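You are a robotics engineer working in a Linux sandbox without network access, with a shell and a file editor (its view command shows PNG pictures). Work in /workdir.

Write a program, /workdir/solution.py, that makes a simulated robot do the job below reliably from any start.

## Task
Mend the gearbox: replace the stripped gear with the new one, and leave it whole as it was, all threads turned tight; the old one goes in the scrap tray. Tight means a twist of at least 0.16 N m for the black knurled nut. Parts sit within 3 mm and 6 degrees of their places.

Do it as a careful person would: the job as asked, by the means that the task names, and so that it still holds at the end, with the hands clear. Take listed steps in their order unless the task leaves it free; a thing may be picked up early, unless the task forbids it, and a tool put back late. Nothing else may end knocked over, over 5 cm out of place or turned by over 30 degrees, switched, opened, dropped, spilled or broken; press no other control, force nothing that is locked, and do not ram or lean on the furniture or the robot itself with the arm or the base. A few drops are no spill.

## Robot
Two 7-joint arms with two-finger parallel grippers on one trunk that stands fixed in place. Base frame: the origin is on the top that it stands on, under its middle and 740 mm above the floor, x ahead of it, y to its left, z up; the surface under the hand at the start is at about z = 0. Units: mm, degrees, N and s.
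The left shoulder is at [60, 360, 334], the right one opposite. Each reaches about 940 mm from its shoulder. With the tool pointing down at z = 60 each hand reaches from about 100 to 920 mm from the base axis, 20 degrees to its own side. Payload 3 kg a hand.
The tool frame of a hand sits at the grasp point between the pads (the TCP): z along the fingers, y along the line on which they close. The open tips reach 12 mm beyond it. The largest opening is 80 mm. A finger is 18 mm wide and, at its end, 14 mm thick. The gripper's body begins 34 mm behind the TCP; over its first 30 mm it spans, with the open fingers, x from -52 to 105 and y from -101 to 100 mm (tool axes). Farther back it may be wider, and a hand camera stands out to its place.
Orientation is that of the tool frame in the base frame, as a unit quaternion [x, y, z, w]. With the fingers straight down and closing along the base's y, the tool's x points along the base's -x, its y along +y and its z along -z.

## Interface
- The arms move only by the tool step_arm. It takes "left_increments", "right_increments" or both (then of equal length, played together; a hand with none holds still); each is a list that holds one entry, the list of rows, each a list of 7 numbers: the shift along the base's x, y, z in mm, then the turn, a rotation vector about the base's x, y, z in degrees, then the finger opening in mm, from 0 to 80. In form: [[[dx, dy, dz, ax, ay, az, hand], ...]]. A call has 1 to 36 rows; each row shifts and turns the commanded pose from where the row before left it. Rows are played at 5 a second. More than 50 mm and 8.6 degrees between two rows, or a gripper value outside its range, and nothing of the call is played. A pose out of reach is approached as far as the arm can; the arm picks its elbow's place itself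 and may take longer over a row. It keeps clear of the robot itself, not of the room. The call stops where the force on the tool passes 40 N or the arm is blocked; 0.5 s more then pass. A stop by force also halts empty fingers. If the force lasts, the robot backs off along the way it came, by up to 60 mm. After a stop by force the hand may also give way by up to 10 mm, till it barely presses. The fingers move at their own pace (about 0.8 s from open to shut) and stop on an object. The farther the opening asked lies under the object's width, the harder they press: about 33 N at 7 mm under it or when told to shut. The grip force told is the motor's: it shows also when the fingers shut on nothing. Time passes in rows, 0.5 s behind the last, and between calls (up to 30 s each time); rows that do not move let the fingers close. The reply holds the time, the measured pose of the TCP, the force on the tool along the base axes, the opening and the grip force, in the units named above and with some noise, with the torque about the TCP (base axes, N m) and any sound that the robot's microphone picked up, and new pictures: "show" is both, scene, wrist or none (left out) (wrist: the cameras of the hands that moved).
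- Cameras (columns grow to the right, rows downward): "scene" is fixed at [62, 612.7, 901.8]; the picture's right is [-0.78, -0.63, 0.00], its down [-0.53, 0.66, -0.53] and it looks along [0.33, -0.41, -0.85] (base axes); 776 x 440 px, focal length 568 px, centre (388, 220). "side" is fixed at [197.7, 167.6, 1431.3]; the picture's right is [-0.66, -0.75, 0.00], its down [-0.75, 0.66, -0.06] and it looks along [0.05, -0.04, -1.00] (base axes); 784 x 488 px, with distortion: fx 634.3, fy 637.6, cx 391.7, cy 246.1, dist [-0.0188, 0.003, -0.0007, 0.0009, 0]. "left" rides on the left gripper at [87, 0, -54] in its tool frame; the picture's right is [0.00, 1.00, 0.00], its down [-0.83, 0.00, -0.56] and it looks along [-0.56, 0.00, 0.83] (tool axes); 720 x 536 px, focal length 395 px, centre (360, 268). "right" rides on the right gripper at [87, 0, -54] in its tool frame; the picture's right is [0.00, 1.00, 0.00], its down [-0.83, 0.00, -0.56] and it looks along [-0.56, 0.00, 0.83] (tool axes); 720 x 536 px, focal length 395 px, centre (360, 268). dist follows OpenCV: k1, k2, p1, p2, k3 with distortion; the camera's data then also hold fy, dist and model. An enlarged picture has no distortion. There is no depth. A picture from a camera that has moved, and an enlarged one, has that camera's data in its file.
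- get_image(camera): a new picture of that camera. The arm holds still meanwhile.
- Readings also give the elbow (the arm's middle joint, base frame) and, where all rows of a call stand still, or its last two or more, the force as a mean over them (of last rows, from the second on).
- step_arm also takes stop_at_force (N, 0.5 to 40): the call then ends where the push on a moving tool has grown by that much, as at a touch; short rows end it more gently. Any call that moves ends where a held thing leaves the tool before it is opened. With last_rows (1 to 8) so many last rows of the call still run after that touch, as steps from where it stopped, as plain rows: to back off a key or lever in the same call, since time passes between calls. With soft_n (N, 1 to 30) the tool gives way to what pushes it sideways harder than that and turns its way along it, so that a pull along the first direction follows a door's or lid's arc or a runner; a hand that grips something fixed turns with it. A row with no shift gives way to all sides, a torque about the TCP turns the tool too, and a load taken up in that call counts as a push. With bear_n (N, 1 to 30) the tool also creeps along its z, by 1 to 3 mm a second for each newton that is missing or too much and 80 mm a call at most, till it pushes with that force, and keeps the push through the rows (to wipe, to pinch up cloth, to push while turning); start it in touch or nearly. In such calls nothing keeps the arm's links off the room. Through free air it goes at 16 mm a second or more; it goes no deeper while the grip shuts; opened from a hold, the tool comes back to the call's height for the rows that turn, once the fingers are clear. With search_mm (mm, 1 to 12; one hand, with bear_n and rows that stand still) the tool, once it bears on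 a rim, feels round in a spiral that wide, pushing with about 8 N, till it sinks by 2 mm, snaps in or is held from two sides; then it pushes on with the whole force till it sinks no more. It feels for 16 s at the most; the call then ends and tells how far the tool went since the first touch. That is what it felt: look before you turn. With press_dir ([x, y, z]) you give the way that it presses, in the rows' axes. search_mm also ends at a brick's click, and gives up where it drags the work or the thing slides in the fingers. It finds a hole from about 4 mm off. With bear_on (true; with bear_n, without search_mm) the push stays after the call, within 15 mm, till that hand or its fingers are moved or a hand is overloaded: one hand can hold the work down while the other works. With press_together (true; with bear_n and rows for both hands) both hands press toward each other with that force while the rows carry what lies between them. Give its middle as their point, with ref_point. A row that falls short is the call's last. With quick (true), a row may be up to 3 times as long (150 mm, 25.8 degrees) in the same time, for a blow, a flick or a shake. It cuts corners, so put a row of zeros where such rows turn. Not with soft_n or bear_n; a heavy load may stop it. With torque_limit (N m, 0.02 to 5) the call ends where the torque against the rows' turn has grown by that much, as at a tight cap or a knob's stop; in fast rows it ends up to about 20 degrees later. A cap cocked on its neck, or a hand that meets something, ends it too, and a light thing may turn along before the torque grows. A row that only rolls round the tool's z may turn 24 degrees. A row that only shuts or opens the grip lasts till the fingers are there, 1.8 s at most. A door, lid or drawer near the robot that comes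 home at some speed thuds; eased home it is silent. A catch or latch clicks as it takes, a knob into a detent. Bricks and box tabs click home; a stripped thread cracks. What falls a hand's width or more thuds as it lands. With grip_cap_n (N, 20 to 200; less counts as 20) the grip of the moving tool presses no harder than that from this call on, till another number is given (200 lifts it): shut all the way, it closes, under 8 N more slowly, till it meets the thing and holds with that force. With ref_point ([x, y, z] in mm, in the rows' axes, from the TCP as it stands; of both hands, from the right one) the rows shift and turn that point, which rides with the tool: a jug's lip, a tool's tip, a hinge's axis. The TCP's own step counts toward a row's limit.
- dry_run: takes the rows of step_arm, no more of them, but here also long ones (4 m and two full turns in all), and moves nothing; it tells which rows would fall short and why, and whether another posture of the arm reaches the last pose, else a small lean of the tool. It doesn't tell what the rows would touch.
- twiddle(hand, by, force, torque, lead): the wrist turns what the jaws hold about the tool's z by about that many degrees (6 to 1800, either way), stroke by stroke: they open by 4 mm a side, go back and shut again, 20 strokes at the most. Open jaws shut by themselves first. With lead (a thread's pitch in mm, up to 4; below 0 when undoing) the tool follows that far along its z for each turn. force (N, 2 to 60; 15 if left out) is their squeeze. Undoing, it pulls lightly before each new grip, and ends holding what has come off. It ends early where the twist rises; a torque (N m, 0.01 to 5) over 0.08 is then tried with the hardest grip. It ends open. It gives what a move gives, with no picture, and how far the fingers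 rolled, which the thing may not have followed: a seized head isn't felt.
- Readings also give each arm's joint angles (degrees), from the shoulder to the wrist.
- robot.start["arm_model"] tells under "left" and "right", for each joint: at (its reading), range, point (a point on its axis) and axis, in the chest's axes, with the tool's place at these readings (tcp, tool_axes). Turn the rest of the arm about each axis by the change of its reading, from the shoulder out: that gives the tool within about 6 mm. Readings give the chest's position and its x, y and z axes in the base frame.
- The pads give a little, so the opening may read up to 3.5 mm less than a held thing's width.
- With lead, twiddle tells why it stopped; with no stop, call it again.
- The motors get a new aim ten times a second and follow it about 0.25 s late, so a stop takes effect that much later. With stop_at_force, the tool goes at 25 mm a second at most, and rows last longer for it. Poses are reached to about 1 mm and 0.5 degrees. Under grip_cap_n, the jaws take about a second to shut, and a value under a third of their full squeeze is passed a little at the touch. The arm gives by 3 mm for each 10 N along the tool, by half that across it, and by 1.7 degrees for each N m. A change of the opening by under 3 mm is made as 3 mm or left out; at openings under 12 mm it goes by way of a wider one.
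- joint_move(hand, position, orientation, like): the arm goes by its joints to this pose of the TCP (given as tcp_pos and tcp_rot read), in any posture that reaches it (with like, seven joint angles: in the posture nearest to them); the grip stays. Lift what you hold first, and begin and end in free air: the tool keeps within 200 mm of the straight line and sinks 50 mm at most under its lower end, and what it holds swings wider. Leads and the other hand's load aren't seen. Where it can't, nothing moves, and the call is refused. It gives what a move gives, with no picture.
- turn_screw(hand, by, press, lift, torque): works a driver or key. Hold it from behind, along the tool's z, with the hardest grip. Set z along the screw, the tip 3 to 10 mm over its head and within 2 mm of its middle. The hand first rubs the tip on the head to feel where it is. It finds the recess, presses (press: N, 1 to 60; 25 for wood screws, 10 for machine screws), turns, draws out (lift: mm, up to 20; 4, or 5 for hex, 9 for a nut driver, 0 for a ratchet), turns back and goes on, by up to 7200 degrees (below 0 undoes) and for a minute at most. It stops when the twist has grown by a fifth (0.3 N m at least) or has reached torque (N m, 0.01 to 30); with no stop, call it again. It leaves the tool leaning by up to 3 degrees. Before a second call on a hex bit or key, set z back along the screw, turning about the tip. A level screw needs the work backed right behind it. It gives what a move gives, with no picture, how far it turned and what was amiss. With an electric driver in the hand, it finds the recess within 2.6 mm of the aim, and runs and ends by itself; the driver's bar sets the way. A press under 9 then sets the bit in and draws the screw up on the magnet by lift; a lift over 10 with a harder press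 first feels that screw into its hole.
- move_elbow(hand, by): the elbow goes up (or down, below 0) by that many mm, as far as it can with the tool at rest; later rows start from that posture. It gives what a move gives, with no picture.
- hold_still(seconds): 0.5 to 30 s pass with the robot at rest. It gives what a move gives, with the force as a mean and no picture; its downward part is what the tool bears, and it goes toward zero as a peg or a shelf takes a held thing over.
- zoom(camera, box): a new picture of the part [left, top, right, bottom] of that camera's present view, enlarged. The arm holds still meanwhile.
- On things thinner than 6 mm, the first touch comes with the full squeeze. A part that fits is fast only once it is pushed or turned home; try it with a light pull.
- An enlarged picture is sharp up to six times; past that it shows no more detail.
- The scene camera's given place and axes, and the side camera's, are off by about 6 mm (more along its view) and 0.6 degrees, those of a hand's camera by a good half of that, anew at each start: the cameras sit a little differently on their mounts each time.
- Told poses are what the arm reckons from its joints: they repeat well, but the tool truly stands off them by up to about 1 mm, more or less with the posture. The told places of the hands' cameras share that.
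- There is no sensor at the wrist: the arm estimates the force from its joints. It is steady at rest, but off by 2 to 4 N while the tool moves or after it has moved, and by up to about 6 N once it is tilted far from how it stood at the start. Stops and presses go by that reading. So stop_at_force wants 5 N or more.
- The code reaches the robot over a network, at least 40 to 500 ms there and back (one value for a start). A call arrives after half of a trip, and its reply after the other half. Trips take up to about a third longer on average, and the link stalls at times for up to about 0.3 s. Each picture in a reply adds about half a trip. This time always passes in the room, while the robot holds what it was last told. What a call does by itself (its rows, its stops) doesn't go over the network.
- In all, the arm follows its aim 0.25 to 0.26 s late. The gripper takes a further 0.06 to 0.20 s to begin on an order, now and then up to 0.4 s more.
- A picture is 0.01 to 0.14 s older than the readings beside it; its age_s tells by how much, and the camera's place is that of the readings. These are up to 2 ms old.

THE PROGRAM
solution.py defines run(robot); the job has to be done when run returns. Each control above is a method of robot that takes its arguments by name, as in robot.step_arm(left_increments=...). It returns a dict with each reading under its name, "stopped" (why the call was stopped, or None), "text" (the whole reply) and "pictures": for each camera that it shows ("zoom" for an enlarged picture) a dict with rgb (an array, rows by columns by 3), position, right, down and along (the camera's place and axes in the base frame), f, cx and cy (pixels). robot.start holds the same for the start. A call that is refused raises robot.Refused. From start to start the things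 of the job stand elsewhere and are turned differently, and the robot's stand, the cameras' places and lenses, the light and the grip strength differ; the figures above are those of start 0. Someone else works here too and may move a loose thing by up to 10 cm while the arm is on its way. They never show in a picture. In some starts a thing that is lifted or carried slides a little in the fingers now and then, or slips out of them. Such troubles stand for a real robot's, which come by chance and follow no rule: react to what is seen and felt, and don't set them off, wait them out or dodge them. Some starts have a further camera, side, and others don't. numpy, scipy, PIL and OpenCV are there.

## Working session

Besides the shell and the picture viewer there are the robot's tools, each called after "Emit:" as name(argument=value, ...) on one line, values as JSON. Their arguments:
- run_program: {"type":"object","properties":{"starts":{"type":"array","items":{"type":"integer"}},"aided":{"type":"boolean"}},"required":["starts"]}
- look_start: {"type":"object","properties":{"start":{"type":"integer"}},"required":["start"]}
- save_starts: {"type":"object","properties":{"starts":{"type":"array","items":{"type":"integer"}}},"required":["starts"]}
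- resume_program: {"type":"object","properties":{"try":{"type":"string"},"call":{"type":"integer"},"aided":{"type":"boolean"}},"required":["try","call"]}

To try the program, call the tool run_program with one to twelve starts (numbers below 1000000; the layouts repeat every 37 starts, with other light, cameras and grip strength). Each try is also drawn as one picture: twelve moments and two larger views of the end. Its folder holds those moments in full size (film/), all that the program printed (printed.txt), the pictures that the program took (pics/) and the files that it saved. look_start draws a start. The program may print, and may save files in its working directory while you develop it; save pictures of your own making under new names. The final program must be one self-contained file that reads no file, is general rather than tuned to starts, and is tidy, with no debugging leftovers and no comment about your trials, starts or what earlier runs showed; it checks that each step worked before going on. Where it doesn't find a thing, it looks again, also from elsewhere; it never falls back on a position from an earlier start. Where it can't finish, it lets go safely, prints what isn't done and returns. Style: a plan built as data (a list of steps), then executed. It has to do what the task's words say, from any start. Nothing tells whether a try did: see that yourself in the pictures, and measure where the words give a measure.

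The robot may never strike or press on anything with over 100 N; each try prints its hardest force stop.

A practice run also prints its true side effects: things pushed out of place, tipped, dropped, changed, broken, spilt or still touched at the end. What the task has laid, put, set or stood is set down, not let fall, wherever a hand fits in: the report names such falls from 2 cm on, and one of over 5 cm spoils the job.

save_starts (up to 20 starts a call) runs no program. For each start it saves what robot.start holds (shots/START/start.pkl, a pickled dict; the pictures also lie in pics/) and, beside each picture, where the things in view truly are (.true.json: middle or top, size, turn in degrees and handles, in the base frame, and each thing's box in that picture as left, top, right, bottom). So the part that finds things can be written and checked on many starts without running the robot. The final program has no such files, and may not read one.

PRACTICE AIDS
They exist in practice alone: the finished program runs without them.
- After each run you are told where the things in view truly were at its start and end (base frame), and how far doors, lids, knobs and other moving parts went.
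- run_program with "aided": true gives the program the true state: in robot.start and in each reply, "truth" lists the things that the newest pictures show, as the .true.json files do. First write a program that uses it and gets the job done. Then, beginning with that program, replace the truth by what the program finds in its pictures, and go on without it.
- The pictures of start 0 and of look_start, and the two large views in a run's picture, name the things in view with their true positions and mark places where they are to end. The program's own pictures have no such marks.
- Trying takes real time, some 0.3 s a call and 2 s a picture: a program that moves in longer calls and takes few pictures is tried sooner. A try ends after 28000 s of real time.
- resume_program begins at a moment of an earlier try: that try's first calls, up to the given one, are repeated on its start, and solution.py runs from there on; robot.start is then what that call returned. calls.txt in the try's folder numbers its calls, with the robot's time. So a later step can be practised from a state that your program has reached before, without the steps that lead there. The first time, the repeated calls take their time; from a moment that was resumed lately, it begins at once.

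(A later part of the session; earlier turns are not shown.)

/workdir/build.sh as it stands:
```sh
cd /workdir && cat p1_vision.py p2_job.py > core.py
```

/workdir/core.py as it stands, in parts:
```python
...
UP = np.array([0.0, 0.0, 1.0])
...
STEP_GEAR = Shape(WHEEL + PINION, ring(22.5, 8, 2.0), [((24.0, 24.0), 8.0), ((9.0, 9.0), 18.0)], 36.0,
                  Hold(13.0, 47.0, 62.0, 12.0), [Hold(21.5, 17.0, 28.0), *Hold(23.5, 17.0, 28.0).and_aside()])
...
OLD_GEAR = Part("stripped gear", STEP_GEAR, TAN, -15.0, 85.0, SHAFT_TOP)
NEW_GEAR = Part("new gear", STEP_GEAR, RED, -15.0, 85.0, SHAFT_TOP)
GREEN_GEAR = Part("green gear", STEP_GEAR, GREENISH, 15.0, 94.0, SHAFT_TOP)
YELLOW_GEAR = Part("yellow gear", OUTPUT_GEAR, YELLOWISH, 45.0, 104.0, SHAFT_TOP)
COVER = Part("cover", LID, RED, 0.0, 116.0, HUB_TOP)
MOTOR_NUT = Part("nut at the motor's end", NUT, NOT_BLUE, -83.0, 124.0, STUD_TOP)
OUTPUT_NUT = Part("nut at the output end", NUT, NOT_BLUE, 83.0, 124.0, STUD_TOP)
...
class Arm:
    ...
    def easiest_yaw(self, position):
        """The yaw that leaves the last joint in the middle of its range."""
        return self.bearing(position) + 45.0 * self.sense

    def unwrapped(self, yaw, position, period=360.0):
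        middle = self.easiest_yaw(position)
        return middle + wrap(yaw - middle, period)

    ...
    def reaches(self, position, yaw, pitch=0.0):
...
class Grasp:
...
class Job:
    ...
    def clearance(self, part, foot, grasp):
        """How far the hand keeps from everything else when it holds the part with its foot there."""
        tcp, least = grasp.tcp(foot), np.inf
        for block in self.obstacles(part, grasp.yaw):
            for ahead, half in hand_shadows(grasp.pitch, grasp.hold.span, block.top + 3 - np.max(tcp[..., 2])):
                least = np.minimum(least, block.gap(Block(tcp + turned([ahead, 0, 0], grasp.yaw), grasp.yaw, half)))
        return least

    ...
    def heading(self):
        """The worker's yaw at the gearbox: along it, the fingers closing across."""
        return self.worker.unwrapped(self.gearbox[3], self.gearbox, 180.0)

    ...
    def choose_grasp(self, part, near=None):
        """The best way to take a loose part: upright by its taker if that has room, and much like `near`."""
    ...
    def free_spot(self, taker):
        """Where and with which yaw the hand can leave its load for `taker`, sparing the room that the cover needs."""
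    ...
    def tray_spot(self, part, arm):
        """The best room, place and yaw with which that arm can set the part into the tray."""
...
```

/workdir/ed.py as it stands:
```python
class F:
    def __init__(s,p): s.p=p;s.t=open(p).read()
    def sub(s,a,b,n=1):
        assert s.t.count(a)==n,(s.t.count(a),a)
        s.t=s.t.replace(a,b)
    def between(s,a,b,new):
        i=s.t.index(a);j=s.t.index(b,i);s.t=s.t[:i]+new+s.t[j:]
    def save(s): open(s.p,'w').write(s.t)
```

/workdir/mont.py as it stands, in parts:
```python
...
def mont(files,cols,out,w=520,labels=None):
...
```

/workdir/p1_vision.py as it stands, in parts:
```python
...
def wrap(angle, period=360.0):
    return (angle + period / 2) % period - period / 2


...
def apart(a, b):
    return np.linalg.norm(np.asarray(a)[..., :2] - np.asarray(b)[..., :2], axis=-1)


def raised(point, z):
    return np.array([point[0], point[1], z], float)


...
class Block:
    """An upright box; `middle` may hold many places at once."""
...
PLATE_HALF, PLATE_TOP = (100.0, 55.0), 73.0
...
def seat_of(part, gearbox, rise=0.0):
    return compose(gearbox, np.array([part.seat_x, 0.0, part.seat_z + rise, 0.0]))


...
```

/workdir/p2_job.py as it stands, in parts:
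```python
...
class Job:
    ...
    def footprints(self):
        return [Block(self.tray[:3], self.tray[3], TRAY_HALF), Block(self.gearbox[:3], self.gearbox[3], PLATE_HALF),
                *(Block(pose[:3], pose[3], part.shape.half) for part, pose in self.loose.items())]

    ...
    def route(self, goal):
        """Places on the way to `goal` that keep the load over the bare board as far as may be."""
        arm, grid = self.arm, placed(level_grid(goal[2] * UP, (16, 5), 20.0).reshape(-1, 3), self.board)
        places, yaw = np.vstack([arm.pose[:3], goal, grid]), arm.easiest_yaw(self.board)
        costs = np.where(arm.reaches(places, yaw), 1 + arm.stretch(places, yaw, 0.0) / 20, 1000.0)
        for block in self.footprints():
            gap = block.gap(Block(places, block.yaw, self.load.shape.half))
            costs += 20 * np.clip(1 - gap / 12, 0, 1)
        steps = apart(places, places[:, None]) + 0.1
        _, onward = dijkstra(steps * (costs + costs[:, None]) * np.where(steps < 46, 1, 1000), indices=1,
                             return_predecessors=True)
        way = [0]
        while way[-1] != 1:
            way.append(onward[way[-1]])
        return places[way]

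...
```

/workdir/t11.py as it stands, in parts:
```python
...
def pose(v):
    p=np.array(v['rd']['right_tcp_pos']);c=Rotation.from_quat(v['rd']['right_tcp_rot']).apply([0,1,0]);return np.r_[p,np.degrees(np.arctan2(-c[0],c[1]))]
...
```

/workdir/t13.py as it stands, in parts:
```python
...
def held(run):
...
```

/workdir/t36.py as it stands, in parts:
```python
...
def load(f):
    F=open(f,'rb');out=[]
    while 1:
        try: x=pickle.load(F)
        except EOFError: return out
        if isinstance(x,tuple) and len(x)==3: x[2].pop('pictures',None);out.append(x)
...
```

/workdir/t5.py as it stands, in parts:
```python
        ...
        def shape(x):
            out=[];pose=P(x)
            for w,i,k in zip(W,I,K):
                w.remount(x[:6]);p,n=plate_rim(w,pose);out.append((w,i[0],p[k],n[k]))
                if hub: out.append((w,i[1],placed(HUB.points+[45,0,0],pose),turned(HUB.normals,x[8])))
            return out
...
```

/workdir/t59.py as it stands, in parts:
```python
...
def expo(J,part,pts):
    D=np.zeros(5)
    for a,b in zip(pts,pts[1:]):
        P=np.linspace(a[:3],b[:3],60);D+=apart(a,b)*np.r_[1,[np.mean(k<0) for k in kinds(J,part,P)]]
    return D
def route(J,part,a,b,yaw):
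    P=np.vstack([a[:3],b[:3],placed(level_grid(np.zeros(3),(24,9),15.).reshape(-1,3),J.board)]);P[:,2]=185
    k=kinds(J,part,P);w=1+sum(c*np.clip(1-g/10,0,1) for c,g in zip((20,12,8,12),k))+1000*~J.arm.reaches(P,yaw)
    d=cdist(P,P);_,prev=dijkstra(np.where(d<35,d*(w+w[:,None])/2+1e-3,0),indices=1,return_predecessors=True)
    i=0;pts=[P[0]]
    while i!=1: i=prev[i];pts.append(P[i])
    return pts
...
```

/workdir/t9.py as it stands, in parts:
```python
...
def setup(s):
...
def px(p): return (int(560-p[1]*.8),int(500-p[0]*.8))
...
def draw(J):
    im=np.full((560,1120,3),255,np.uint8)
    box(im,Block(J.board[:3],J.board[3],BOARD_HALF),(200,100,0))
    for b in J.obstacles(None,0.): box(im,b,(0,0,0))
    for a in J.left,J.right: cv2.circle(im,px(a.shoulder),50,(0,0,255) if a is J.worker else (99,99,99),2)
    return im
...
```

```bash
cd /workdir; cat > t66.py <<'E'
# the program's own routes on all layouts: exposure, reach, turn per row
from t59 import *
def rt(J,part,a,b,y0,y1,S):
    arm=J.arm;arm.pose=np.r_[a[:2],168,arm.unwrapped(y0,a[:3])];J.load=part;t=time.time();way=J.route(raised(b,168));t=time.time()-t
    e=arm.easiest_yaw(way);yaws=e+np.linspace(arm.pose[3]-e[0],wrap(y1-e[-1]),len(way))
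    bad=sum(not arm.reaches(p,y) for p,y in zip(way,yaws))
    room=min(J.clearance(part,p-13*UP,Grasp(arm,y,0.,STEP_GEAR.hold)) for p,y in zip(way,yaws))
    S.append((bad,room,apart(way[1:],way[:-1]).max(),t));return list(way)
def plan(s):
    J=setup(s);B=np.zeros(5);paths=[];S=[]
    G=J.choose_grasp(NEW_GEAR);p=J.loose[NEW_GEAR]
    if G.hold is not NEW_GEAR.shape.hold or G.arm is not J.worker:
        a=J.arm=G.arm;a.pitch=G.pitch;a.pose=np.r_[p[:3],G.yaw];del J.loose[NEW_GEAR];J.load=NEW_GEAR;J.grasp=G;J.held=np.r_[0,0,0,p[3]-G.yaw]
        f,y=J.free_spot(J.worker);B+=expo(J,NEW_GEAR,rt(J,NEW_GEAR,p,f,G.yaw,y,S) if G.hold is NEW_GEAR.shape.hold else [p,f]);J.loose[NEW_GEAR]=np.r_[f,y+J.held[3]]
    a=J.arm=J.worker;a.pitch=0;h=J.heading()
    for part in (OUTPUT_NUT,MOTOR_NUT,COVER,YELLOW_GEAR,GREEN_GEAR):
        a.pose=np.r_[seat_of(part,J.gearbox)[:3],h];J.load=part;J.grasp=Grasp(a,0.,0.,part.shape.hold);del J.mounted[part];J.held=np.r_[0,0,0,J.gearbox[3]-a.pose[3]-part.shape.hold_phase]
        f,y=J.free_spot(a)
        if part is not COVER: r=rt(J,part,a.pose,f,h,y,S);B+=expo(J,part,r);paths.append((r,(0,150,0)))
        J.loose[part]=np.r_[f,y+J.held[3]]
    im=draw(J)
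    _,f,y=J.tray_spot(OLD_GEAR,a)
    if f is not None: e=seat_of(OLD_GEAR,J.gearbox);r=rt(J,OLD_GEAR,e,f,h,y,S);B+=expo(J,OLD_GEAR,r);paths.append((r,(0,150,0)))
    for part in (NEW_GEAR,GREEN_GEAR,YELLOW_GEAR,COVER,MOTOR_NUT,OUTPUT_NUT):
        G=J.choose_grasp(part);p=J.loose.pop(part);e=seat_of(part,J.gearbox)
        if part is COVER: continue
        r=rt(J,part,p,e,G.yaw,h,S);B+=expo(J,part,r);paths.append((r,(0,0,255)))
    for r,c in paths: cv2.polylines(im,[np.array([px(q) for q in r])],False,c,1)
    S=np.array(S);return s,B,(S[:,0].sum(),S[:,1].min(),S[:,2].max(),S[:,3].max()*1000),im[40:460,80:1040]
if __name__=='__main__':
    with Pool(2) as P: out=P.map(plan,range(37))
    print('length, box, loose, tray, off board',np.mean([o[1] for o in out],0))
    print('unreached, room, longest step, ms');print(np.array([o[2] for o in out]).T)
    mont([o[3] for o in out[12:24]],3,'v/m.png',640)
E
time python3 t66.py
```

```text
length, box, loose, tray, off board [2537.  800.  127.   88.    0.]
unreached, room, longest step, ms
[[ 0.  0.  0.  0.  0.  0.  0.  0.  0.  0.  0.  0.  0.  0.  0.  0.  0.  0.  0.  0.  0.  0.  0.  0.  0.  0.  0.  0.  0.  0.  0.  0.  0.  0.  0.  0.  0.]
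 [70. 92. 70. 95. 70. 71. 70. 74. 71. 69. 86. 76. 70. 70. 69. 71. 70. 59. 70. 72. 71. 71. 92. 70. 70. 92. 62. 73. 64. 95. 95. 70. 91. 90. 72. 82. 95.]
 [45. 45. 45. 45. 45. 46. 46. 45. 45. 45. 46. 46. 45. 45. 45. 45. 45. 46. 46. 45. 45. 45. 45. 45. 45. 45. 46. 45. 45. 45. 45. 46. 45. 45. 45. 45. 46.]
 [ 9. 11.  9.  9.  9. 10. 11.  9. 10.  8.  8.  8.  8.  9. 10.  9. 12.  9.  9. 11. 12.  8.  8.  9.  9.  9.  9.  9.  9.  8.  9. 10.  8.  9.  9.  8.  8.]]
real	1m1.993s
user	1m56.553s
sys	0m0.280s
```

View /workdir/v/m.png

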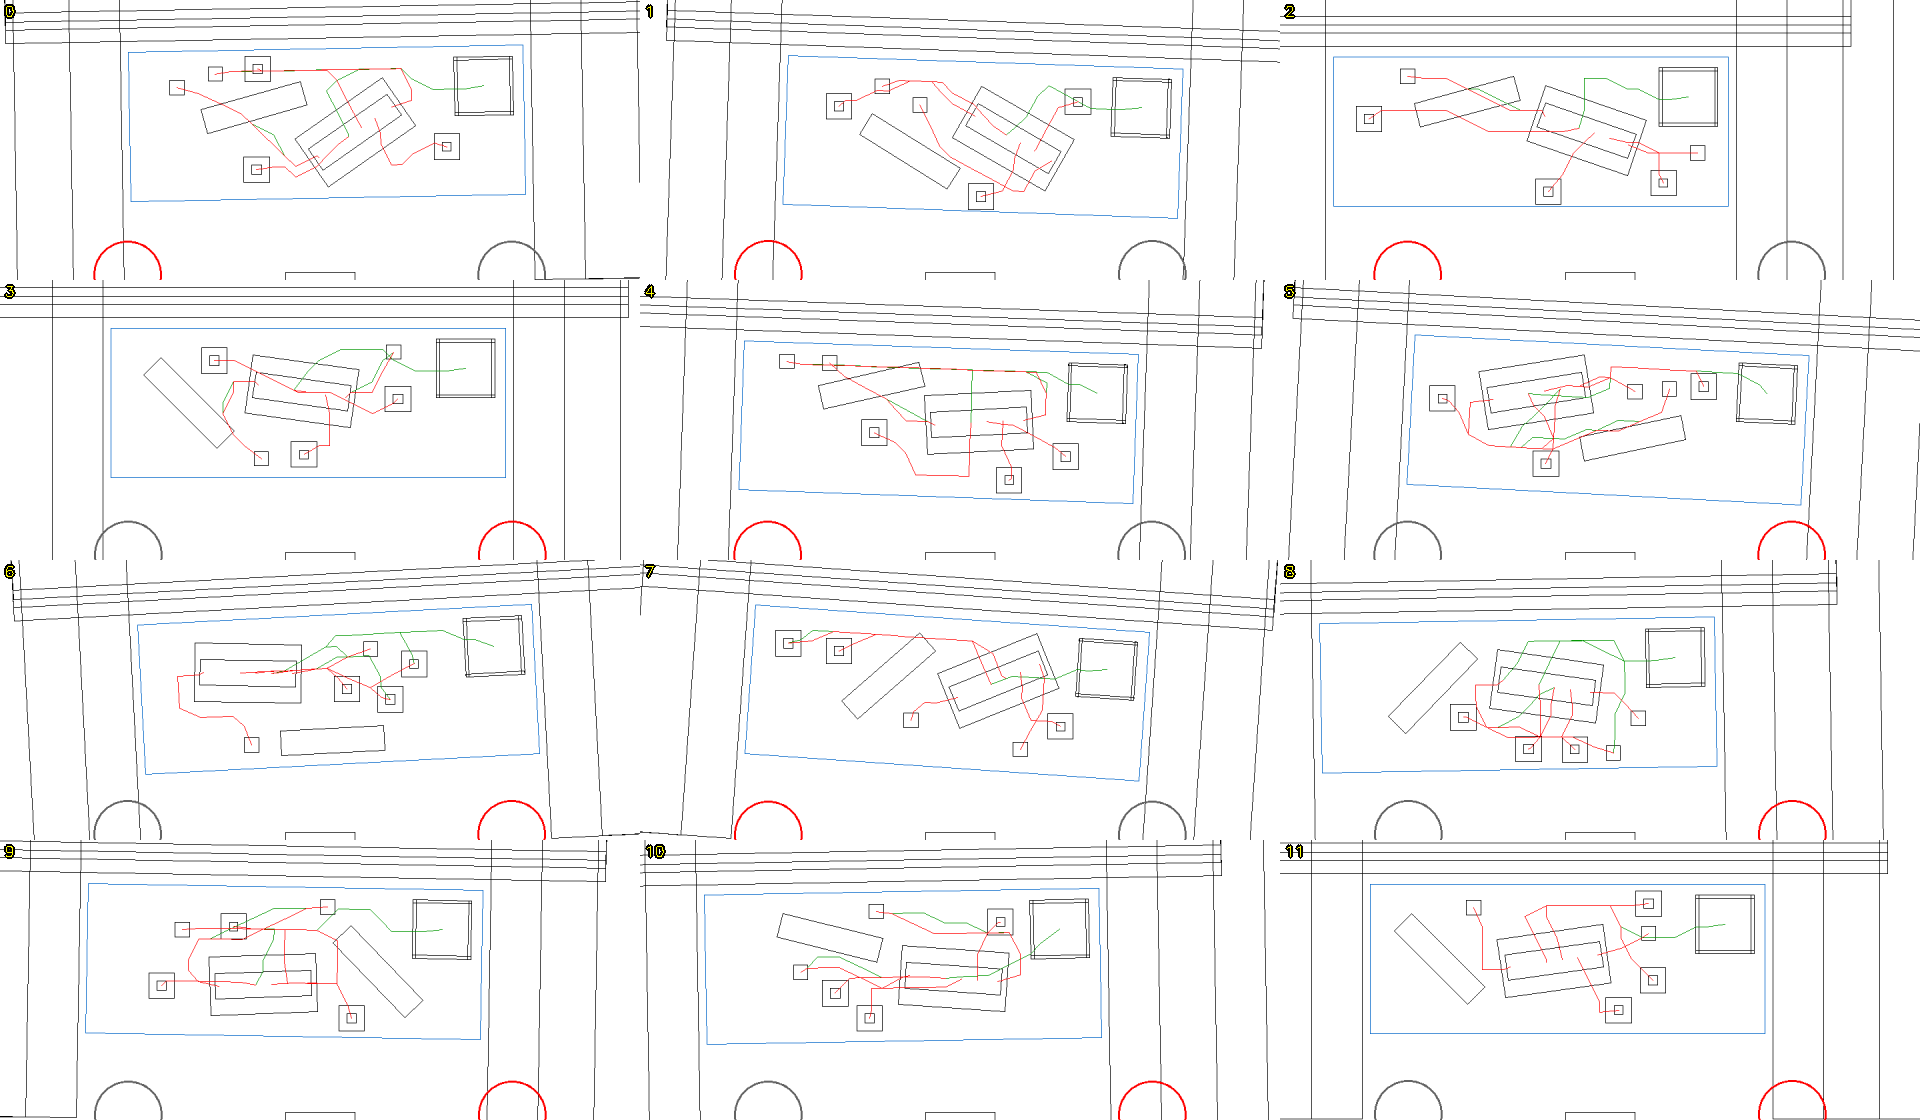

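```bash
cd /workdir; cat > e65.py <<'E'
from ed import F
j=F('p2_job.py')
j.sub("(16, 5), 20.0)","(26, 9), 12.0)")
j.sub("np.where(steps < 46, 1, 1000)","np.where(steps < 30, 1, 1000)")
j.sub('''        for block in self.footprints():
            gap = block.gap(Block(places, block.yaw, self.load.shape.half))
            costs += 20 * np.clip(1 - gap / 12, 0, 1)
''','''        for block in self.footprints():
            gap = block.gap(Block(places, block.yaw, self.load.shape.half))
            costs += (20 if block.half == PLATE_HALF else 10) * np.clip(0.7 - gap / 12, 0, 1)
''')
j.save()
E
python3 e65.py; sh build.sh; python3 t66.py
```

```text
length, box, loose, tray, off board [2621.  720.  132.   84.    0.]
unreached, room, longest step, ms
[[  0.   0.   0.   0.   0.   0.   0.   0.   0.   0.   0.   0.   0.   0.   0.   0.   0.   0.   0.   0.   0.   0.   0.   0.   0.   0.   0.   0.   0.   0.   0.   0.   0.   0.   0.   0.   0.]
 [ 62.  92.  62.  62.  62.  62.  95.  66.  77.  69.  92.  66.  62.  62.  64.  62.  62.  59.  62.  64.  62.  64.  64.  62.  91.  70.  62.  66.  62.  62.  95.  72.  95.  98.  65.  82.  95.]
 [ 29.  29.  30.  28.  28.  29.  29.  29.  29.  28.  29.  30.  29.  29.  29.  29.  27.  27.  28.  29.  30.  27.  29.  27.  30.  27.  29.  27.  29.  29.  29.  29.  27.  29.  27.  28.  29.]
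 [ 97.  61.  88.  59.  61.  95.  55.  57.  58.  59.  56.  54.  55.  58.  70.  71.  63.  60.  85. 104.  79.  57.  62.  61.  57.  74.  57.  87.  58.  60.  58.  70.  92.  93.  77.  57.  82.]]
```

Emit:
run_program(starts=[152,153,154,155,156,157,158,159,160,161,162,163], aided=true)

```text
start 152: the program ran to its end; ended at 1314 s after 618 calls; force stops 0; side effects: none; picture: runs/040_start152/film.png
truly, at the start (base frame, mm): gearbox frame middle [332.0, 46.0, 72.0], turned -85.0 degrees; blue gear middle [329.0, 90.0, 85.0], turned -85.0 degrees; new gear middle [222.0, 41.0, 21.0], turned 137.0 degrees; green gear middle [334.0, 31.0, 103.0], turned -85.0 degrees; yellow output gear middle [336.0, 1.0, 119.0], turned -85.0 degrees; clear gear cover middle [332.0, 46.0, 120.0], turned -85.0 degrees; black knurled nut middle [325.0, 128.0, 132.0], turned -85.0 degrees; black knurled nut middle [339.0, -37.0, 132.0], turned -85.0 degrees; stripped gear middle [331.0, 61.0, 94.0], turned -85.0 degrees; scrap top [409.0, -284.0, 16.0], turned -90.0 degrees; gearbox repair leaflet middle [610.0, 8.0, 133.0], turned -90.0 degrees; scrap tray middle [409.0, -284.0, 25.0], turned -90.0 degrees
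truly, at the end (base frame, mm): gearbox frame middle [331.0, 44.0, 72.0], turned -86.0 degrees; blue gear middle [328.0, 89.0, 85.0], turned -86.0 degrees; new gear middle [331.0, 59.0, 94.0], turned -122.0 degrees; green gear middle [333.0, 29.0, 103.0], turned -86.0 degrees; yellow output gear middle [335.0, -1.0, 119.0], turned -98.0 degrees; clear gear cover middle [332.0, 44.0, 120.0], turned -86.0 degrees; black knurled nut middle [326.0, 127.0, 132.0], turned 73.0 degrees; black knurled nut middle [337.0, -39.0, 132.0], turned 87.0 degrees; stripped gear middle [408.0, -284.0, 25.0], turned -135.0 degrees; scrap top [409.0, -284.0, 16.0], turned -90.0 degrees; teal t-shirt middle [323.0, 527.0, 45.0], its own corners (two of the hem, then the upper outer ends) [[333.0, 521.0, 55.0], [339.0, 612.0, 1.0], [344.0, 543.0, 1.0], [203.0, 565.0, 1.0]], the middle of its top edge [288.0, 543.0, 4.0], 13% lying open
95 t223 set_down: stopped in row 4 (right hand): the held thing left the tool; the comma
364 t806 bring_over_pin: the nut at the motor's end slid in the fingers
386 t858 bring_over_pin: the nut at the motor's end slid in the fingers
408 t908 bring_over_pin: the nut at the motor's end slid in the fingers
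The gearbox is mended and the stripped gear is in the tray.
real 3290 s

start 153: the program ran to its end; ended at 1256 s after 595 calls; force stops 0; side effects: none; picture: runs/040_start153/film.png
truly, at the start (base frame, mm): gearbox frame middle [326.0, -30.0, 72.0], turned -50.0 degrees; blue gear middle [297.0, 4.0, 85.0], turned -50.0 degrees; new gear middle [224.0, 289.0, 21.0], turned 151.0 degrees; green gear middle [336.0, -42.0, 103.0], turned -50.0 degrees; yellow output gear middle [355.0, -64.0, 119.0], turned -50.0 degrees; clear gear cover middle [326.0, -30.0, 120.0], turned -50.0 degrees; black knurled nut middle [272.0, 33.0, 132.0], turned -50.0 degrees; black knurled nut middle [380.0, -93.0, 132.0], turned -50.0 degrees; stripped gear middle [316.0, -19.0, 94.0], turned -50.0 degrees; scrap top [397.0, -248.0, 16.0], turned -89.0 degrees; gearbox repair leaflet middle [607.0, -4.0, 133.0], turned -90.0 degrees; scrap tray middle [397.0, -248.0, 25.0], turned -89.0 degrees; gearbox repair kit board middle [328.0, 46.0, 6.0], turned -89.0 degrees; yellow cloth middle [310.0, -448.0, 20.0], its own corners [[201.0, -410.0, 1.0], [306.0, -462.0, 1.0], [354.0, -529.0, 1.0], [317.0, -385.0, 1.0]], 20% lying open
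truly, at the end (base frame, mm): gearbox frame middle [323.0, -30.0, 72.0], turned -49.0 degrees; blue gear middle [294.0, 4.0, 85.0], turned -50.0 degrees; new gear middle [313.0, -19.0, 94.0], turned 131.0 degrees; green gear middle [333.0, -41.0, 103.0], turned -50.0 degrees; yellow output gear middle [353.0, -64.0, 119.0], turned -38.0 degrees; clear gear cover middle [323.0, -30.0, 120.0], turned -50.0 degrees; black knurled nut middle [269.0, 33.0, 132.0], turned -114.0 degrees; black knurled nut middle [377.0, -93.0, 132.0], turned -69.0 degrees; stripped gear middle [395.0, -250.0, 25.0], turned -134.0 degrees; scrap top [398.0, -248.0, 16.0], turned -89.0 degrees; teal t-shirt middle [322.0, 527.0, 45.0], its own corners (two of the hem, then the upper outer ends) [[333.0, 522.0, 55.0], [339.0, 612.0, 1.0], [343.0, 544.0, 1.0], [203.0, 566.0, 1.0]], the middle of its top edge [288.0, 543.0, 4.0], 13% lying open
485 t1048 bring_over_pin: the nut at the output end slid in the fingers
The gearbox is mended and the stripped gear is in the tray.
real 3115 s

start 154: the program ran to its end; ended at 1051 s after 572 calls; force stops 0; side effects: none; picture: runs/040_start154/film.png
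truly, at the start (base frame, mm): gearbox frame middle [367.0, 56.0, 72.0], turned -81.0 degrees; blue gear middle [360.0, 101.0, 85.0], turned -81.0 degrees; new gear middle [253.0, 254.0, 21.0], turned 40.0 degrees; green gear middle [369.0, 41.0, 103.0], turned -81.0 degrees; yellow output gear middle [374.0, 12.0, 119.0], turned -81.0 degrees; clear gear cover middle [367.0, 56.0, 120.0], turned -81.0 degrees; black knurled nut middle [354.0, 138.0, 132.0], turned -81.0 degrees; black knurled nut middle [380.0, -26.0, 132.0], turned -81.0 degrees; stripped gear middle [365.0, 71.0, 94.0], turned -81.0 degrees; scrap top [418.0, -267.0, 16.0], turned -88.0 degrees; gearbox repair leaflet middle [609.0, 30.0, 133.0], turned -90.0 degrees; scrap tray middle [418.0, -267.0, 25.0], turned -88.0 degrees; teal t-shirt middle [323.0, 527.0, 45.0], its own corners (two of the hem, then the upper outer ends) [[333.0, 521.0, 55.0], [339.0, 612.0, 1.0], [344.0, 543.0, 1.0], [203.0, 565.0, 1.0]], the middle of its top edge [288.0, 543.0, 4.0], 13% lying open
truly, at the end (base frame, mm): gearbox frame middle [366.0, 55.0, 72.0], turned -82.0 degrees; blue gear middle [360.0, 99.0, 85.0], turned -82.0 degrees; new gear middle [364.0, 70.0, 94.0], turned 26.0 degrees; green gear middle [369.0, 40.0, 103.0], turned -154.0 degrees; yellow output gear middle [373.0, 10.0, 119.0], turned -81.0 degrees; clear gear cover middle [367.0, 55.0, 120.0], turned -82.0 degrees; black knurled nut middle [354.0, 137.0, 132.0], turned 86.0 degrees; black knurled nut middle [378.0, -27.0, 132.0], turned 90.0 degrees; stripped gear middle [418.0, -267.0, 25.0], turned -133.0 degrees; scrap top [418.0, -267.0, 16.0], turned -88.0 degrees; teal t-shirt middle [323.0, 527.0, 45.0], its own corners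 (two of the hem, then the upper outer ends) [[333.0, 521.0, 55.0], [339.0, 612.0, 1.0], [344.0, 543.0, 1.0], [203.0, 565.0, 1.0]], the middle of its top edge [288.0, 543.0, 4.0], 13% lying open
165 t351 set_down: stopped in row 23 (right hand): the held thing left the tool; the comm
The gearbox is mended and the stripped gear is in the tray.
real 2689 s

start 155: the program ran to its end; ended at 1327 s after 611 calls; force stops 0; side effects: none; picture: runs/040_start155/film.png
truly, at the start (base frame, mm): gearbox frame middle [352.0, 38.0, 72.0], turned -114.0 degrees; blue gear middle [370.0, 79.0, 85.0], turned -114.0 degrees; new gear middle [236.0, 234.0, 21.0], turned -15.0 degrees; green gear middle [346.0, 24.0, 103.0], turned -114.0 degrees; yellow output gear middle [334.0, -3.0, 119.0], turned -114.0 degrees; clear gear cover middle [352.0, 38.0, 120.0], turned -114.0 degrees; black knurled nut middle [386.0, 114.0, 132.0], turned -114.0 degrees; black knurled nut middle [319.0, -38.0, 132.0], turned -114.0 degrees; stripped gear middle [358.0, 52.0, 94.0], turned -114.0 degrees; scrap top [420.0, -182.0, 16.0], turned -88.0 degrees; gearbox repair leaflet middle [616.0, 166.0, 133.0], turned -92.0 degrees; scrap tray middle [420.0, -182.0, 25.0], turned -88.0 degrees; yellow cloth middle [310.0, -348.0, 20.0], its own corners [[201.0, -310.0, 1.0], [306.0, -362.0, 1.0], [354.0, -429.0, 1.0], [317.0, -285.0, 1.0]], 20% lying open
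truly, at the end (base frame, mm): gearbox frame middle [351.0, 35.0, 72.0], turned -114.0 degrees; blue gear middle [369.0, 77.0, 85.0], turned -115.0 degrees; new gear middle [358.0, 49.0, 94.0], turned -39.0 degrees; green gear middle [345.0, 22.0, 103.0], turned -117.0 degrees; yellow output gear middle [334.0, -6.0, 119.0], turned -134.0 degrees; clear gear cover middle [352.0, 35.0, 120.0], turned -114.0 degrees; black knurled nut middle [385.0, 111.0, 132.0], turned 64.0 degrees; black knurled nut middle [318.0, -41.0, 132.0], turned -54.0 degrees; stripped gear middle [419.0, -183.0, 25.0], turned -133.0 degrees; scrap top [420.0, -183.0, 16.0], turned -88.0 degrees; teal t-shirt middle [322.0, 627.0, 45.0], its own corners (two of the hem, then the upper outer ends) [[333.0, 622.0, 55.0], [339.0, 712.0, 1.0], [343.0, 644.0, 1.0], [203.0, 666.0, 1.0]], the middle of its top edge [288.0, 643.0, 4.0], 13% lying open
205 t477 carry: stopped in row 8 (right hand): the held thing left the tool; the comma
479 t1056 bring_over_pin: the nut at the output end slid in the fingers
501 t1107 bring_over_pin: the nut at the output end slid in the fingers
The gearbox is mended and the stripped gear is in the tray.
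real 3305 s

start 156: the program ran to its end; ended at 1196 s after 644 calls; force stops 0; side effects: none; picture: runs/040_start156/film.png
truly, at the start (base frame, mm): gearbox frame middle [384.0, -78.0, 72.0], turned -87.0 degrees; blue gear middle [381.0, -33.0, 85.0], turned -87.0 degrees; new gear middle [265.0, 60.0, 21.0], turned -165.0 degrees; green gear middle [385.0, -92.0, 103.0], turned -87.0 degrees; yellow output gear middle [387.0, -122.0, 119.0], turned -87.0 degrees; clear gear cover middle [384.0, -77.0, 120.0], turned -87.0 degrees; black knurled nut middle [379.0, 5.0, 132.0], turned -87.0 degrees; black knurled nut middle [389.0, -160.0, 132.0], turned -87.0 degrees; stripped gear middle [383.0, -63.0, 94.0], turned -87.0 degrees; scrap top [399.0, -285.0, 16.0], turned -91.0 degrees; gearbox repair leaflet middle [611.0, 6.0, 133.0], turned -88.0 degrees; scrap tray middle [399.0, -285.0, 25.0], turned -91.0 degrees; yellow cloth middle [310.0, -498.0, 20.0], its own corners [[200.0, -460.0, 1.0], [305.0, -512.0, 1.0], [354.0, -579.0, 1.0], [317.0, -435.0, 1.0]], 20% lying open; gearbox repair kit board middle [339.0, 11.0, 6.0], turned -91.0 degrees
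truly, at the end (base frame, mm): gearbox frame middle [384.0, -77.0, 72.0], turned -87.0 degrees; blue gear middle [381.0, -32.0, 85.0], turned -87.0 degrees; new gear middle [383.0, -62.0, 94.0], turned -158.0 degrees; green gear middle [385.0, -92.0, 103.0], turned -86.0 degrees; yellow output gear middle [387.0, -122.0, 119.0], turned 21.0 degrees; clear gear cover middle [443.0, 228.0, 16.0], turned -92.0 degrees; black knurled nut middle [245.0, -35.0, 20.0], turned -120.0 degrees; black knurled nut middle [246.0, -123.0, 20.0], turned -30.0 degrees; stripped gear middle [401.0, -285.0, 25.0], turned -135.0 degrees; scrap top [399.0, -285.0, 16.0], turned -91.0 degrees; teal t-shirt middle [323.0, 477.0, 45.0], its own corners (two of the hem, then the upper outer ends) [[333.0, 471.0, 55.0], [339.0, 562.0, 1.0], [344.0, 493.0, 1.0], [203.0, 515.0, 1.0]], the middle of its top edge [288.0, 493.0, 4.0], 13% lying open
302 t591 close_on: the fingers didn't get round the cover
387 t721 find: the cover isn't where a hand gets at it
449 t834 find: the cover isn't where a hand gets at it
515 t957 find: the cover isn't where a hand gets at it
577 t1073 find: the cover isn't where a hand gets at it
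643 t1191 find: the cover isn't where a hand gets at it
Stopped: the cover isn't where a hand gets at it. Not done: fit the cover; fit the nut at the motor's end; tighten the nut at the motor's end; fit the nut at the output end; tighten the nut at the output end; inspect.
real 3144 s

start 157: the program ran to its end; ended at 1243 s after 667 calls; force stops 1, the hardest at 40 N; side effects: none; picture: runs/040_start157/film.png
truly, at the start (base frame, mm): gearbox frame middle [303.0, 13.0, 72.0], turned -106.0 degrees; blue gear middle [316.0, 56.0, 85.0], turned -106.0 degrees; new gear middle [258.0, 287.0, 21.0], turned 75.0 degrees; green gear middle [299.0, -1.0, 103.0], turned -106.0 degrees; yellow output gear middle [291.0, -30.0, 119.0], turned -106.0 degrees; clear gear cover middle [303.0, 13.0, 120.0], turned -106.0 degrees; black knurled nut middle [326.0, 93.0, 132.0], turned -106.0 degrees; black knurled nut middle [280.0, -67.0, 132.0], turned -106.0 degrees; stripped gear middle [307.0, 27.0, 94.0], turned -106.0 degrees; scrap top [416.0, -242.0, 16.0], turned -87.0 degrees; gearbox repair leaflet middle [622.0, 19.0, 133.0], turned -90.0 degrees; scrap tray middle [416.0, -242.0, 25.0], turned -87.0 degrees
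truly, at the end (base frame, mm): gearbox frame middle [301.0, 14.0, 72.0], turned -107.0 degrees; blue gear middle [315.0, 56.0, 85.0], turned -107.0 degrees; new gear middle [306.0, 28.0, 94.0], turned -179.0 degrees; green gear middle [297.0, -1.0, 103.0], turned 0.0 degrees; yellow output gear middle [288.0, -29.0, 119.0], turned 26.0 degrees; clear gear cover middle [302.0, 14.0, 120.0], turned -107.0 degrees; black knurled nut middle [326.0, 93.0, 132.0], turned 95.0 degrees; black knurled nut middle [277.0, -66.0, 132.0], turned 63.0 degrees; stripped gear middle [418.0, -241.0, 25.0], turned -169.0 degrees; scrap top [417.0, -243.0, 16.0], turned -87.0 degrees; teal t-shirt middle [323.0, 527.0, 45.0], its own corners (two of the hem, then the upper outer ends) [[333.0, 521.0, 55.0], [339.0, 612.0, 1.0], [344.0, 543.0, 1.0], [203.0, 565.0, 1.0]], the middle of its top edge [288.0, 543.0, 4.0], 13% lying open
238 t499 set_down: stopped in row 24 (left hand): the held thing left the tool; the comma
359 t702 close_on: the fingers missed the yellow gear
449 t869 bring_over_pin: the nut at the motor's end slid in the fingers
The gearbox is mended and the stripped gear is in the tray.
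real 3230 s

start 158: the program ran to its end; ended at 1265 s after 600 calls; force stops 1, the hardest at 40 N; side effects: none; picture: runs/040_start158/film.png
truly, at the start (base frame, mm): gearbox frame middle [273.0, 21.0, 72.0], turned -94.0 degrees; blue gear middle [276.0, 66.0, 85.0], turned -94.0 degrees; new gear middle [272.0, 178.0, 21.0], turned 33.0 degrees; green gear middle [272.0, 7.0, 103.0], turned -94.0 degrees; yellow output gear middle [269.0, -23.0, 119.0], turned -94.0 degrees; clear gear cover middle [273.0, 21.0, 120.0], turned -94.0 degrees; black knurled nut middle [279.0, 104.0, 132.0], turned -94.0 degrees; black knurled nut middle [266.0, -61.0, 132.0], turned -94.0 degrees; stripped gear middle [274.0, 36.0, 94.0], turned -94.0 degrees; scrap top [398.0, -254.0, 16.0], turned -89.0 degrees; gearbox repair leaflet middle [596.0, 81.0, 133.0], turned -89.0 degrees; scrap tray middle [398.0, -254.0, 25.0], turned -89.0 degrees; gearbox repair kit board middle [328.0, 40.0, 6.0], turned -89.0 degrees; teal t-shirt middle [323.0, 527.0, 45.0], its own corners (two of the hem, then the upper outer ends) [[333.0, 521.0, 55.0], [339.0, 612.0, 1.0], [344.0, 543.0, 1.0], [203.0, 565.0, 1.0]], the middle of its top edge [288.0, 543.0, 4.0], 13% lying open
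truly, at the end (base frame, mm): gearbox frame middle [271.0, 18.0, 72.0], turned -95.0 degrees; blue gear middle [275.0, 62.0, 85.0], turned -95.0 degrees; new gear middle [273.0, 33.0, 94.0], turned -60.0 degrees; green gear middle [270.0, 3.0, 103.0], turned -95.0 degrees; yellow output gear middle [267.0, -27.0, 119.0], turned -95.0 degrees; clear gear cover middle [271.0, 18.0, 120.0], turned -95.0 degrees; black knurled nut middle [278.0, 100.0, 132.0], turned 76.0 degrees; black knurled nut middle [264.0, -65.0, 132.0], turned 147.0 degrees; stripped gear middle [396.0, -254.0, 25.0], turned -135.0 degrees; scrap top [398.0, -254.0, 16.0], turned -89.0 degrees; teal t-shirt middle [323.0, 527.0, 45.0], its own corners (two of the hem, then the upper outer ends) [[333.0, 521.0, 55.0], [339.0, 612.0, 1.0], [344.0, 543.0, 1.0], [203.0, 565.0, 1.0]], the middle of its top edge [288.0, 543.0, 4.0], 13% lying open
253 t583 close_on: the fingers missed the new gear
The gearbox is mended and the stripped gear is in the tray.
real 3106 s

start 159: the program ran to its end; ended at 1277 s after 645 calls; force stops 0; side effects: gm stripped was dropped, not set down; picture: runs/040_start159/film.png
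truly, at the start (base frame, mm): gearbox frame middle [332.0, -62.0, 72.0], turned -61.0 degrees; blue gear middle [310.0, -22.0, 85.0], turned -61.0 degrees; new gear middle [226.0, 273.0, 21.0], turned 61.0 degrees; green gear middle [339.0, -75.0, 103.0], turned -61.0 degrees; yellow output gear middle [353.0, -101.0, 119.0], turned -61.0 degrees; clear gear cover middle [332.0, -62.0, 120.0], turned -61.0 degrees; black knurled nut middle [292.0, 11.0, 132.0], turned -61.0 degrees; black knurled nut middle [371.0, -134.0, 132.0], turned -61.0 degrees; stripped gear middle [325.0, -48.0, 94.0], turned -61.0 degrees; scrap top [412.0, -265.0, 16.0], turned -90.0 degrees; gearbox repair leaflet middle [609.0, 30.0, 133.0], turned -90.0 degrees; scrap tray middle [412.0, -265.0, 25.0], turned -90.0 degrees; gearbox repair kit board middle [347.0, 30.0, 6.0], turned -90.0 degrees
truly, at the end (base frame, mm): gearbox frame middle [331.0, -61.0, 72.0], turned -61.0 degrees; blue gear middle [310.0, -22.0, 85.0], turned -61.0 degrees; new gear middle [381.0, -18.0, 22.0], turned -105.0 degrees; green gear middle [426.0, 331.0, 21.0], turned -30.0 degrees; yellow output gear middle [420.0, 3.0, 27.0], turned -144.0 degrees; clear gear cover middle [354.0, 139.0, 16.0], turned -60.0 degrees; black knurled nut middle [267.0, 105.0, 20.0], turned -60.0 degrees; black knurled nut middle [442.0, 138.0, 20.0], turned -30.0 degrees; stripped gear middle [412.0, -265.0, 25.0], turned -63.0 degrees; scrap top [412.0, -265.0, 16.0], turned -90.0 degrees; teal t-shirt middle [323.0, 527.0, 45.0], its own corners (two of the hem, then the upper outer ends) [[333.0, 521.0, 55.0], [339.0, 612.0, 1.0], [344.0, 543.0, 1.0], [203.0, 565.0, 1.0]], the middle of its top edge [288.0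, 543.0, 4.0], 13% lying open
98 t204 set_down: stopped in row 10 (left hand): the held thing left the tool; the comma
257 t518 carry: stopped in row 17 (left hand): the held thing left the tool; the comma
311 t628 carry: stopped in row 7 (left hand): the held thing left the tool; the comman
387 t776 find: the new gear isn't where a hand gets at it
451 t900 find: the new gear isn't where a hand gets at it
513 t1019 find: the new gear isn't where a hand gets at it
580 t1154 find: the new gear isn't where a hand gets at it
644 t1274 find: the new gear isn't where a hand gets at it
Stopped: the new gear isn't where a hand gets at it. Not done: fit the new gear; fit the green gear; fit the yellow gear; fit the cover; fit the nut at the motor's end; tighten the nut at the motor's end; fit the nut at the output end; tighten the nut at the output end; inspect.
real 2598 s

start 160: the program ran to its end; ended at 1127 s after 601 calls; force stops 0; side effects: none; picture: runs/040_start160/film.png
truly, at the start (base frame, mm): gearbox frame middle [327.0, -66.0, 72.0], turned -55.0 degrees; blue gear middle [301.0, -29.0, 85.0], turned -55.0 degrees; new gear middle [257.0, 119.0, 21.0], turned -174.0 degrees; green gear middle [336.0, -78.0, 103.0], turned -55.0 degrees; yellow output gear middle [353.0, -103.0, 119.0], turned -55.0 degrees; clear gear cover middle [327.0, -66.0, 120.0], turned -55.0 degrees; black knurled nut middle [279.0, 2.0, 132.0], turned -55.0 degrees; black knurled nut middle [375.0, -134.0, 132.0], turned -55.0 degrees; stripped gear middle [319.0, -54.0, 94.0], turned -55.0 degrees; scrap top [414.0, -307.0, 16.0], turned -89.0 degrees; gearbox repair leaflet middle [610.0, -11.0, 133.0], turned -89.0 degrees; scrap tray middle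 [414.0, -307.0, 25.0], turned -89.0 degrees; gearbox repair kit board middle [342.0, -13.0, 6.0], turned -89.0 degrees; yellow cloth middle [310.0, -498.0, 20.0], its own corners [[200.0, -460.0, 1.0], [305.0, -512.0, 1.0], [354.0, -579.0, 1.0], [317.0, -435.0, 1.0]], 20% lying open
truly, at the end (base frame, mm): gearbox frame middle [326.0, -63.0, 72.0], turned -56.0 degrees; blue gear middle [301.0, -26.0, 85.0], turned -56.0 degrees; new gear middle [318.0, -51.0, 94.0], turned -128.0 degrees; green gear middle [334.0, -76.0, 103.0], turned 124.0 degrees; yellow output gear middle [351.0, -101.0, 119.0], turned 76.0 degrees; clear gear cover middle [326.0, -64.0, 120.0], turned -56.0 degrees; black knurled nut middle [280.0, 6.0, 132.0], turned -152.0 degrees; black knurled nut middle [372.0, -132.0, 132.0], turned -128.0 degrees; stripped gear middle [414.0, -305.0, 25.0], turned -133.0 degrees; scrap top [415.0, -307.0, 16.0], turned -89.0 degrees; teal t-shirt middle [323.0, 477.0, 45.0], its own corners (two of the hem, then the upper outer ends) [[333.0, 471.0, 55.0], [339.0, 562.0, 1.0], [344.0, 493.0, 1.0], [203.0, 515.0, 1.0]], the middle of its top edge [288.0, 493.0, 4.0], 13% lying open
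313 t640 bring_over_pin: the cover slid in the fingers
331 t670 set_down: stopped in row 8 (left hand): the held thing left the tool; the comman
The gearbox is mended and the stripped gear is in the tray.
real 2831 s

start 161: the program ran to its end; ended at 1158 s after 583 calls; force stops 0; side effects: none; picture: runs/040_start161/film.png
truly, at the start (base frame, mm): gearbox frame middle [315.0, -101.0, 72.0], turned -120.0 degrees; blue gear middle [337.0, -62.0, 85.0], turned -120.0 degrees; new gear middle [276.0, 227.0, 21.0], turned -118.0 degrees; green gear middle [307.0, -114.0, 103.0], turned -120.0 degrees; yellow output gear middle [292.0, -140.0, 119.0], turned -120.0 degrees; clear gear cover middle [315.0, -101.0, 120.0], turned -120.0 degrees; black knurled nut middle [356.0, -29.0, 132.0], turned -120.0 degrees; black knurled nut middle [273.0, -172.0, 132.0], turned -120.0 degrees; stripped gear middle [322.0, -88.0, 94.0], turned -120.0 degrees; scrap top [373.0, -340.0, 16.0], turned -92.0 degrees; gearbox repair leaflet middle [597.0, -36.0, 133.0], turned -92.0 degrees; scrap tray middle [373.0, -340.0, 25.0], turned -92.0 degrees; yellow cloth middle [310.0, -498.0, 20.0], its own corners [[200.0, -460.0, 1.0], [305.0, -512.0, 1.0], [354.0, -579.0, 1.0], [317.0, -435.0, 1.0]], 20% lying open; gearbox repair kit board middle [318.0, -43.0, 6.0], turned -92.0 degrees
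truly, at the end (base frame, mm): gearbox frame middle [314.0, -99.0, 72.0], turned -121.0 degrees; blue gear middle [337.0, -60.0, 85.0], turned -121.0 degrees; new gear middle [322.0, -86.0, 94.0], turned 131.0 degrees; green gear middle [306.0, -111.0, 103.0], turned -121.0 degrees; yellow output gear middle [291.0, -137.0, 119.0], turned -133.0 degrees; clear gear cover middle [314.0, -99.0, 120.0], turned -121.0 degrees; black knurled nut middle [357.0, -28.0, 132.0], turned 50.0 degrees; black knurled nut middle [271.0, -170.0, 132.0], turned 46.0 degrees; stripped gear middle [374.0, -339.0, 25.0], turned -137.0 degrees; scrap top [373.0, -341.0, 16.0], turned -92.0 degrees; teal t-shirt middle [323.0, 477.0, 45.0], its own corners (two of the hem, then the upper outer ends) [[333.0, 471.0, 55.0], [339.0, 562.0, 1.0], [344.0, 493.0, 1.0], [203.0, 515.0, 1.0]], the middle of its top edge [288.0, 493.0, 4.0], 13% lying open
The gearbox is mended and the stripped gear is in the tray.
real 2759 s

start 162: the program ran to its end; ended at 881 s after 398 calls; force stops 0; side effects: none; picture: runs/040_start162/film.png
truly, at the start (base frame, mm): gearbox frame middle [330.0, 25.0, 72.0], turned -109.0 degrees; blue gear middle [345.0, 67.0, 85.0], turned -109.0 degrees; new gear middle [239.0, 353.0, 21.0], turned 61.0 degrees; green gear middle [325.0, 11.0, 103.0], turned -109.0 degrees; yellow output gear middle [315.0, -18.0, 119.0], turned -109.0 degrees; clear gear cover middle [330.0, 25.0, 120.0], turned -109.0 degrees; black knurled nut middle [358.0, 103.0, 132.0], turned -109.0 degrees; black knurled nut middle [303.0, -53.0, 132.0], turned -109.0 degrees; stripped gear middle [335.0, 39.0, 94.0], turned -109.0 degrees; scrap top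 [393.0, -166.0, 16.0], turned -90.0 degrees; gearbox repair leaflet middle [605.0, 177.0, 133.0], turned -91.0 degrees; scrap tray middle [393.0, -166.0, 25.0], turned -90.0 degrees; yellow cloth middle [310.0, -348.0, 20.0], its own corners [[201.0, -310.0, 1.0], [306.0, -362.0, 1.0], [354.0, -429.0, 1.0], [317.0, -285.0, 1.0]], 20% lying open; gearbox repair kit board middle [328.0, 129.0, 6.0], turned -90.0 degrees; teal t-shirt middle [322.0, 627.0, 45.0], its own corners (two of the hem, then the upper outer ends) [[333.0, 622.0, 55.0], [339.0, 712.0, 1.0], [343.0, 644.0, 1.0], [203.0, 666.0, 1.0]], the middle of its top edge [288.0, 643.0, 4.0], 13% lying open
truly, at the end (base frame, mm): gearbox frame middle [330.0, 26.0, 72.0], turned -109.0 degrees; blue gear middle [345.0, 68.0, 85.0], turned -109.0 degrees; new gear middle [374.0, 457.0, 21.0], turned -81.0 degrees; green gear middle [316.0, 195.0, 21.0], turned -44.0 degrees; yellow output gear middle [291.0, -181.0, 27.0], turned -150.0 degrees; clear gear cover middle [388.0, 250.0, 16.0], turned -75.0 degrees; black knurled nut middle [427.0, 387.0, 20.0], turned -120.0 degrees; black knurled nut middle [236.0, -133.0, 20.0], turned -105.0 degrees; stripped gear middle [391.0, -165.0, 25.0], turned 134.0 degrees; scrap top [393.0, -166.0, 16.0], turned -90.0 degrees; teal t-shirt middle [322.0, 627.0, 45.0], its own corners (two of the hem, then the upper outer ends) [[333.0, 621.0, 55.0], [339.0, 712.0, 1.0], [343.0, 644.0, 1.0], [203.0, 665.0, 1.0]], the middle of its top edge [288.0, 643.0, 4.0], 13% lying open
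185 t412 set_down: stopped in row 14 (left hand): the held thing left the tool; the comma
281 t608 carry: stopped in row 21 (left hand): the held thing left the tool; the comma
308 t670 bring_over_pin: the new gear slid in the fingers
330 t721 bring_over_pin: the new gear slid in the fingers
352 t774 bring_over_pin: the new gear slid in the fingers
374 t825 bring_over_pin: the new gear slid in the fingers
396 t878 bring_over_pin: the new gear slid in the fingers
Stopped: the new gear slid in the fingers. Not done: fit the new gear; fit the green gear; fit the yellow gear; fit the cover; fit the nut at the motor's end; tighten the nut at the motor's end; fit the nut at the output end; tighten the nut at the output end; inspect.
real 2993 s

start 163: the program ran to its end; ended at 1104 s after 540 calls; force stops 0; side effects: none; picture: runs/040_start163/film.png
truly, at the start (base frame, mm): gearbox frame middle [366.0, 34.0, 72.0], turned -98.0 degrees; blue gear middle [372.0, 79.0, 85.0], turned -98.0 degrees; new gear middle [225.0, 226.0, 21.0], turned -35.0 degrees; green gear middle [364.0, 19.0, 103.0], turned -98.0 degrees; yellow output gear middle [360.0, -11.0, 119.0], turned -98.0 degrees; clear gear cover middle [366.0, 34.0, 120.0], turned -98.0 degrees; black knurled nut middle [377.0, 116.0, 132.0], turned -98.0 degrees; black knurled nut middle [355.0, -48.0, 132.0], turned -98.0 degrees; stripped gear middle [368.0, 49.0, 94.0], turned -98.0 degrees; scrap top [409.0, -273.0, 16.0], turned -90.0 degrees; gearbox repair leaflet middle [620.0, 20.0, 133.0], turned -89.0 degrees; scrap tray middle [409.0, -273.0, 25.0], turned -90.0 degrees; gearbox repair kit board middle [344.0, 22.0, 6.0], turned -90.0 degrees; teal t-shirt middle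 [323.0, 527.0, 45.0], its own corners (two of the hem, then the upper outer ends) [[333.0, 521.0, 55.0], [339.0, 612.0, 1.0], [344.0, 543.0, 1.0], [203.0, 565.0, 1.0]], the middle of its top edge [288.0, 543.0, 4.0], 13% lying open
truly, at the end (base frame, mm): gearbox frame middle [365.0, 31.0, 72.0], turned -98.0 degrees; blue gear middle [371.0, 75.0, 85.0], turned -98.0 degrees; new gear middle [367.0, 46.0, 94.0], turned -26.0 degrees; green gear middle [363.0, 16.0, 103.0], turned -134.0 degrees; yellow output gear middle [359.0, -14.0, 119.0], turned -98.0 degrees; clear gear cover middle [365.0, 32.0, 120.0], turned -98.0 degrees; black knurled nut middle [377.0, 113.0, 132.0], turned 79.0 degrees; black knurled nut middle [353.0, -51.0, 132.0], turned 76.0 degrees; stripped gear middle [407.0, -274.0, 25.0], turned -135.0 degrees; scrap top [409.0, -272.0, 16.0], turned -90.0 degrees; teal t-shirt middle [323.0, 527.0, 45.0], its own corners (two of the hem, then the upper outer ends) [[333.0, 521.0, 55.0], [339.0, 612.0, 1.0], [344.0, 543.0, 1.0], [203.0, 565.0, 1.0]], the middle of its top edge [288.0, 543.0, 4.0], 13% lying open
The gearbox is mended and the stripped gear is in the tray.
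real 2892 s
```

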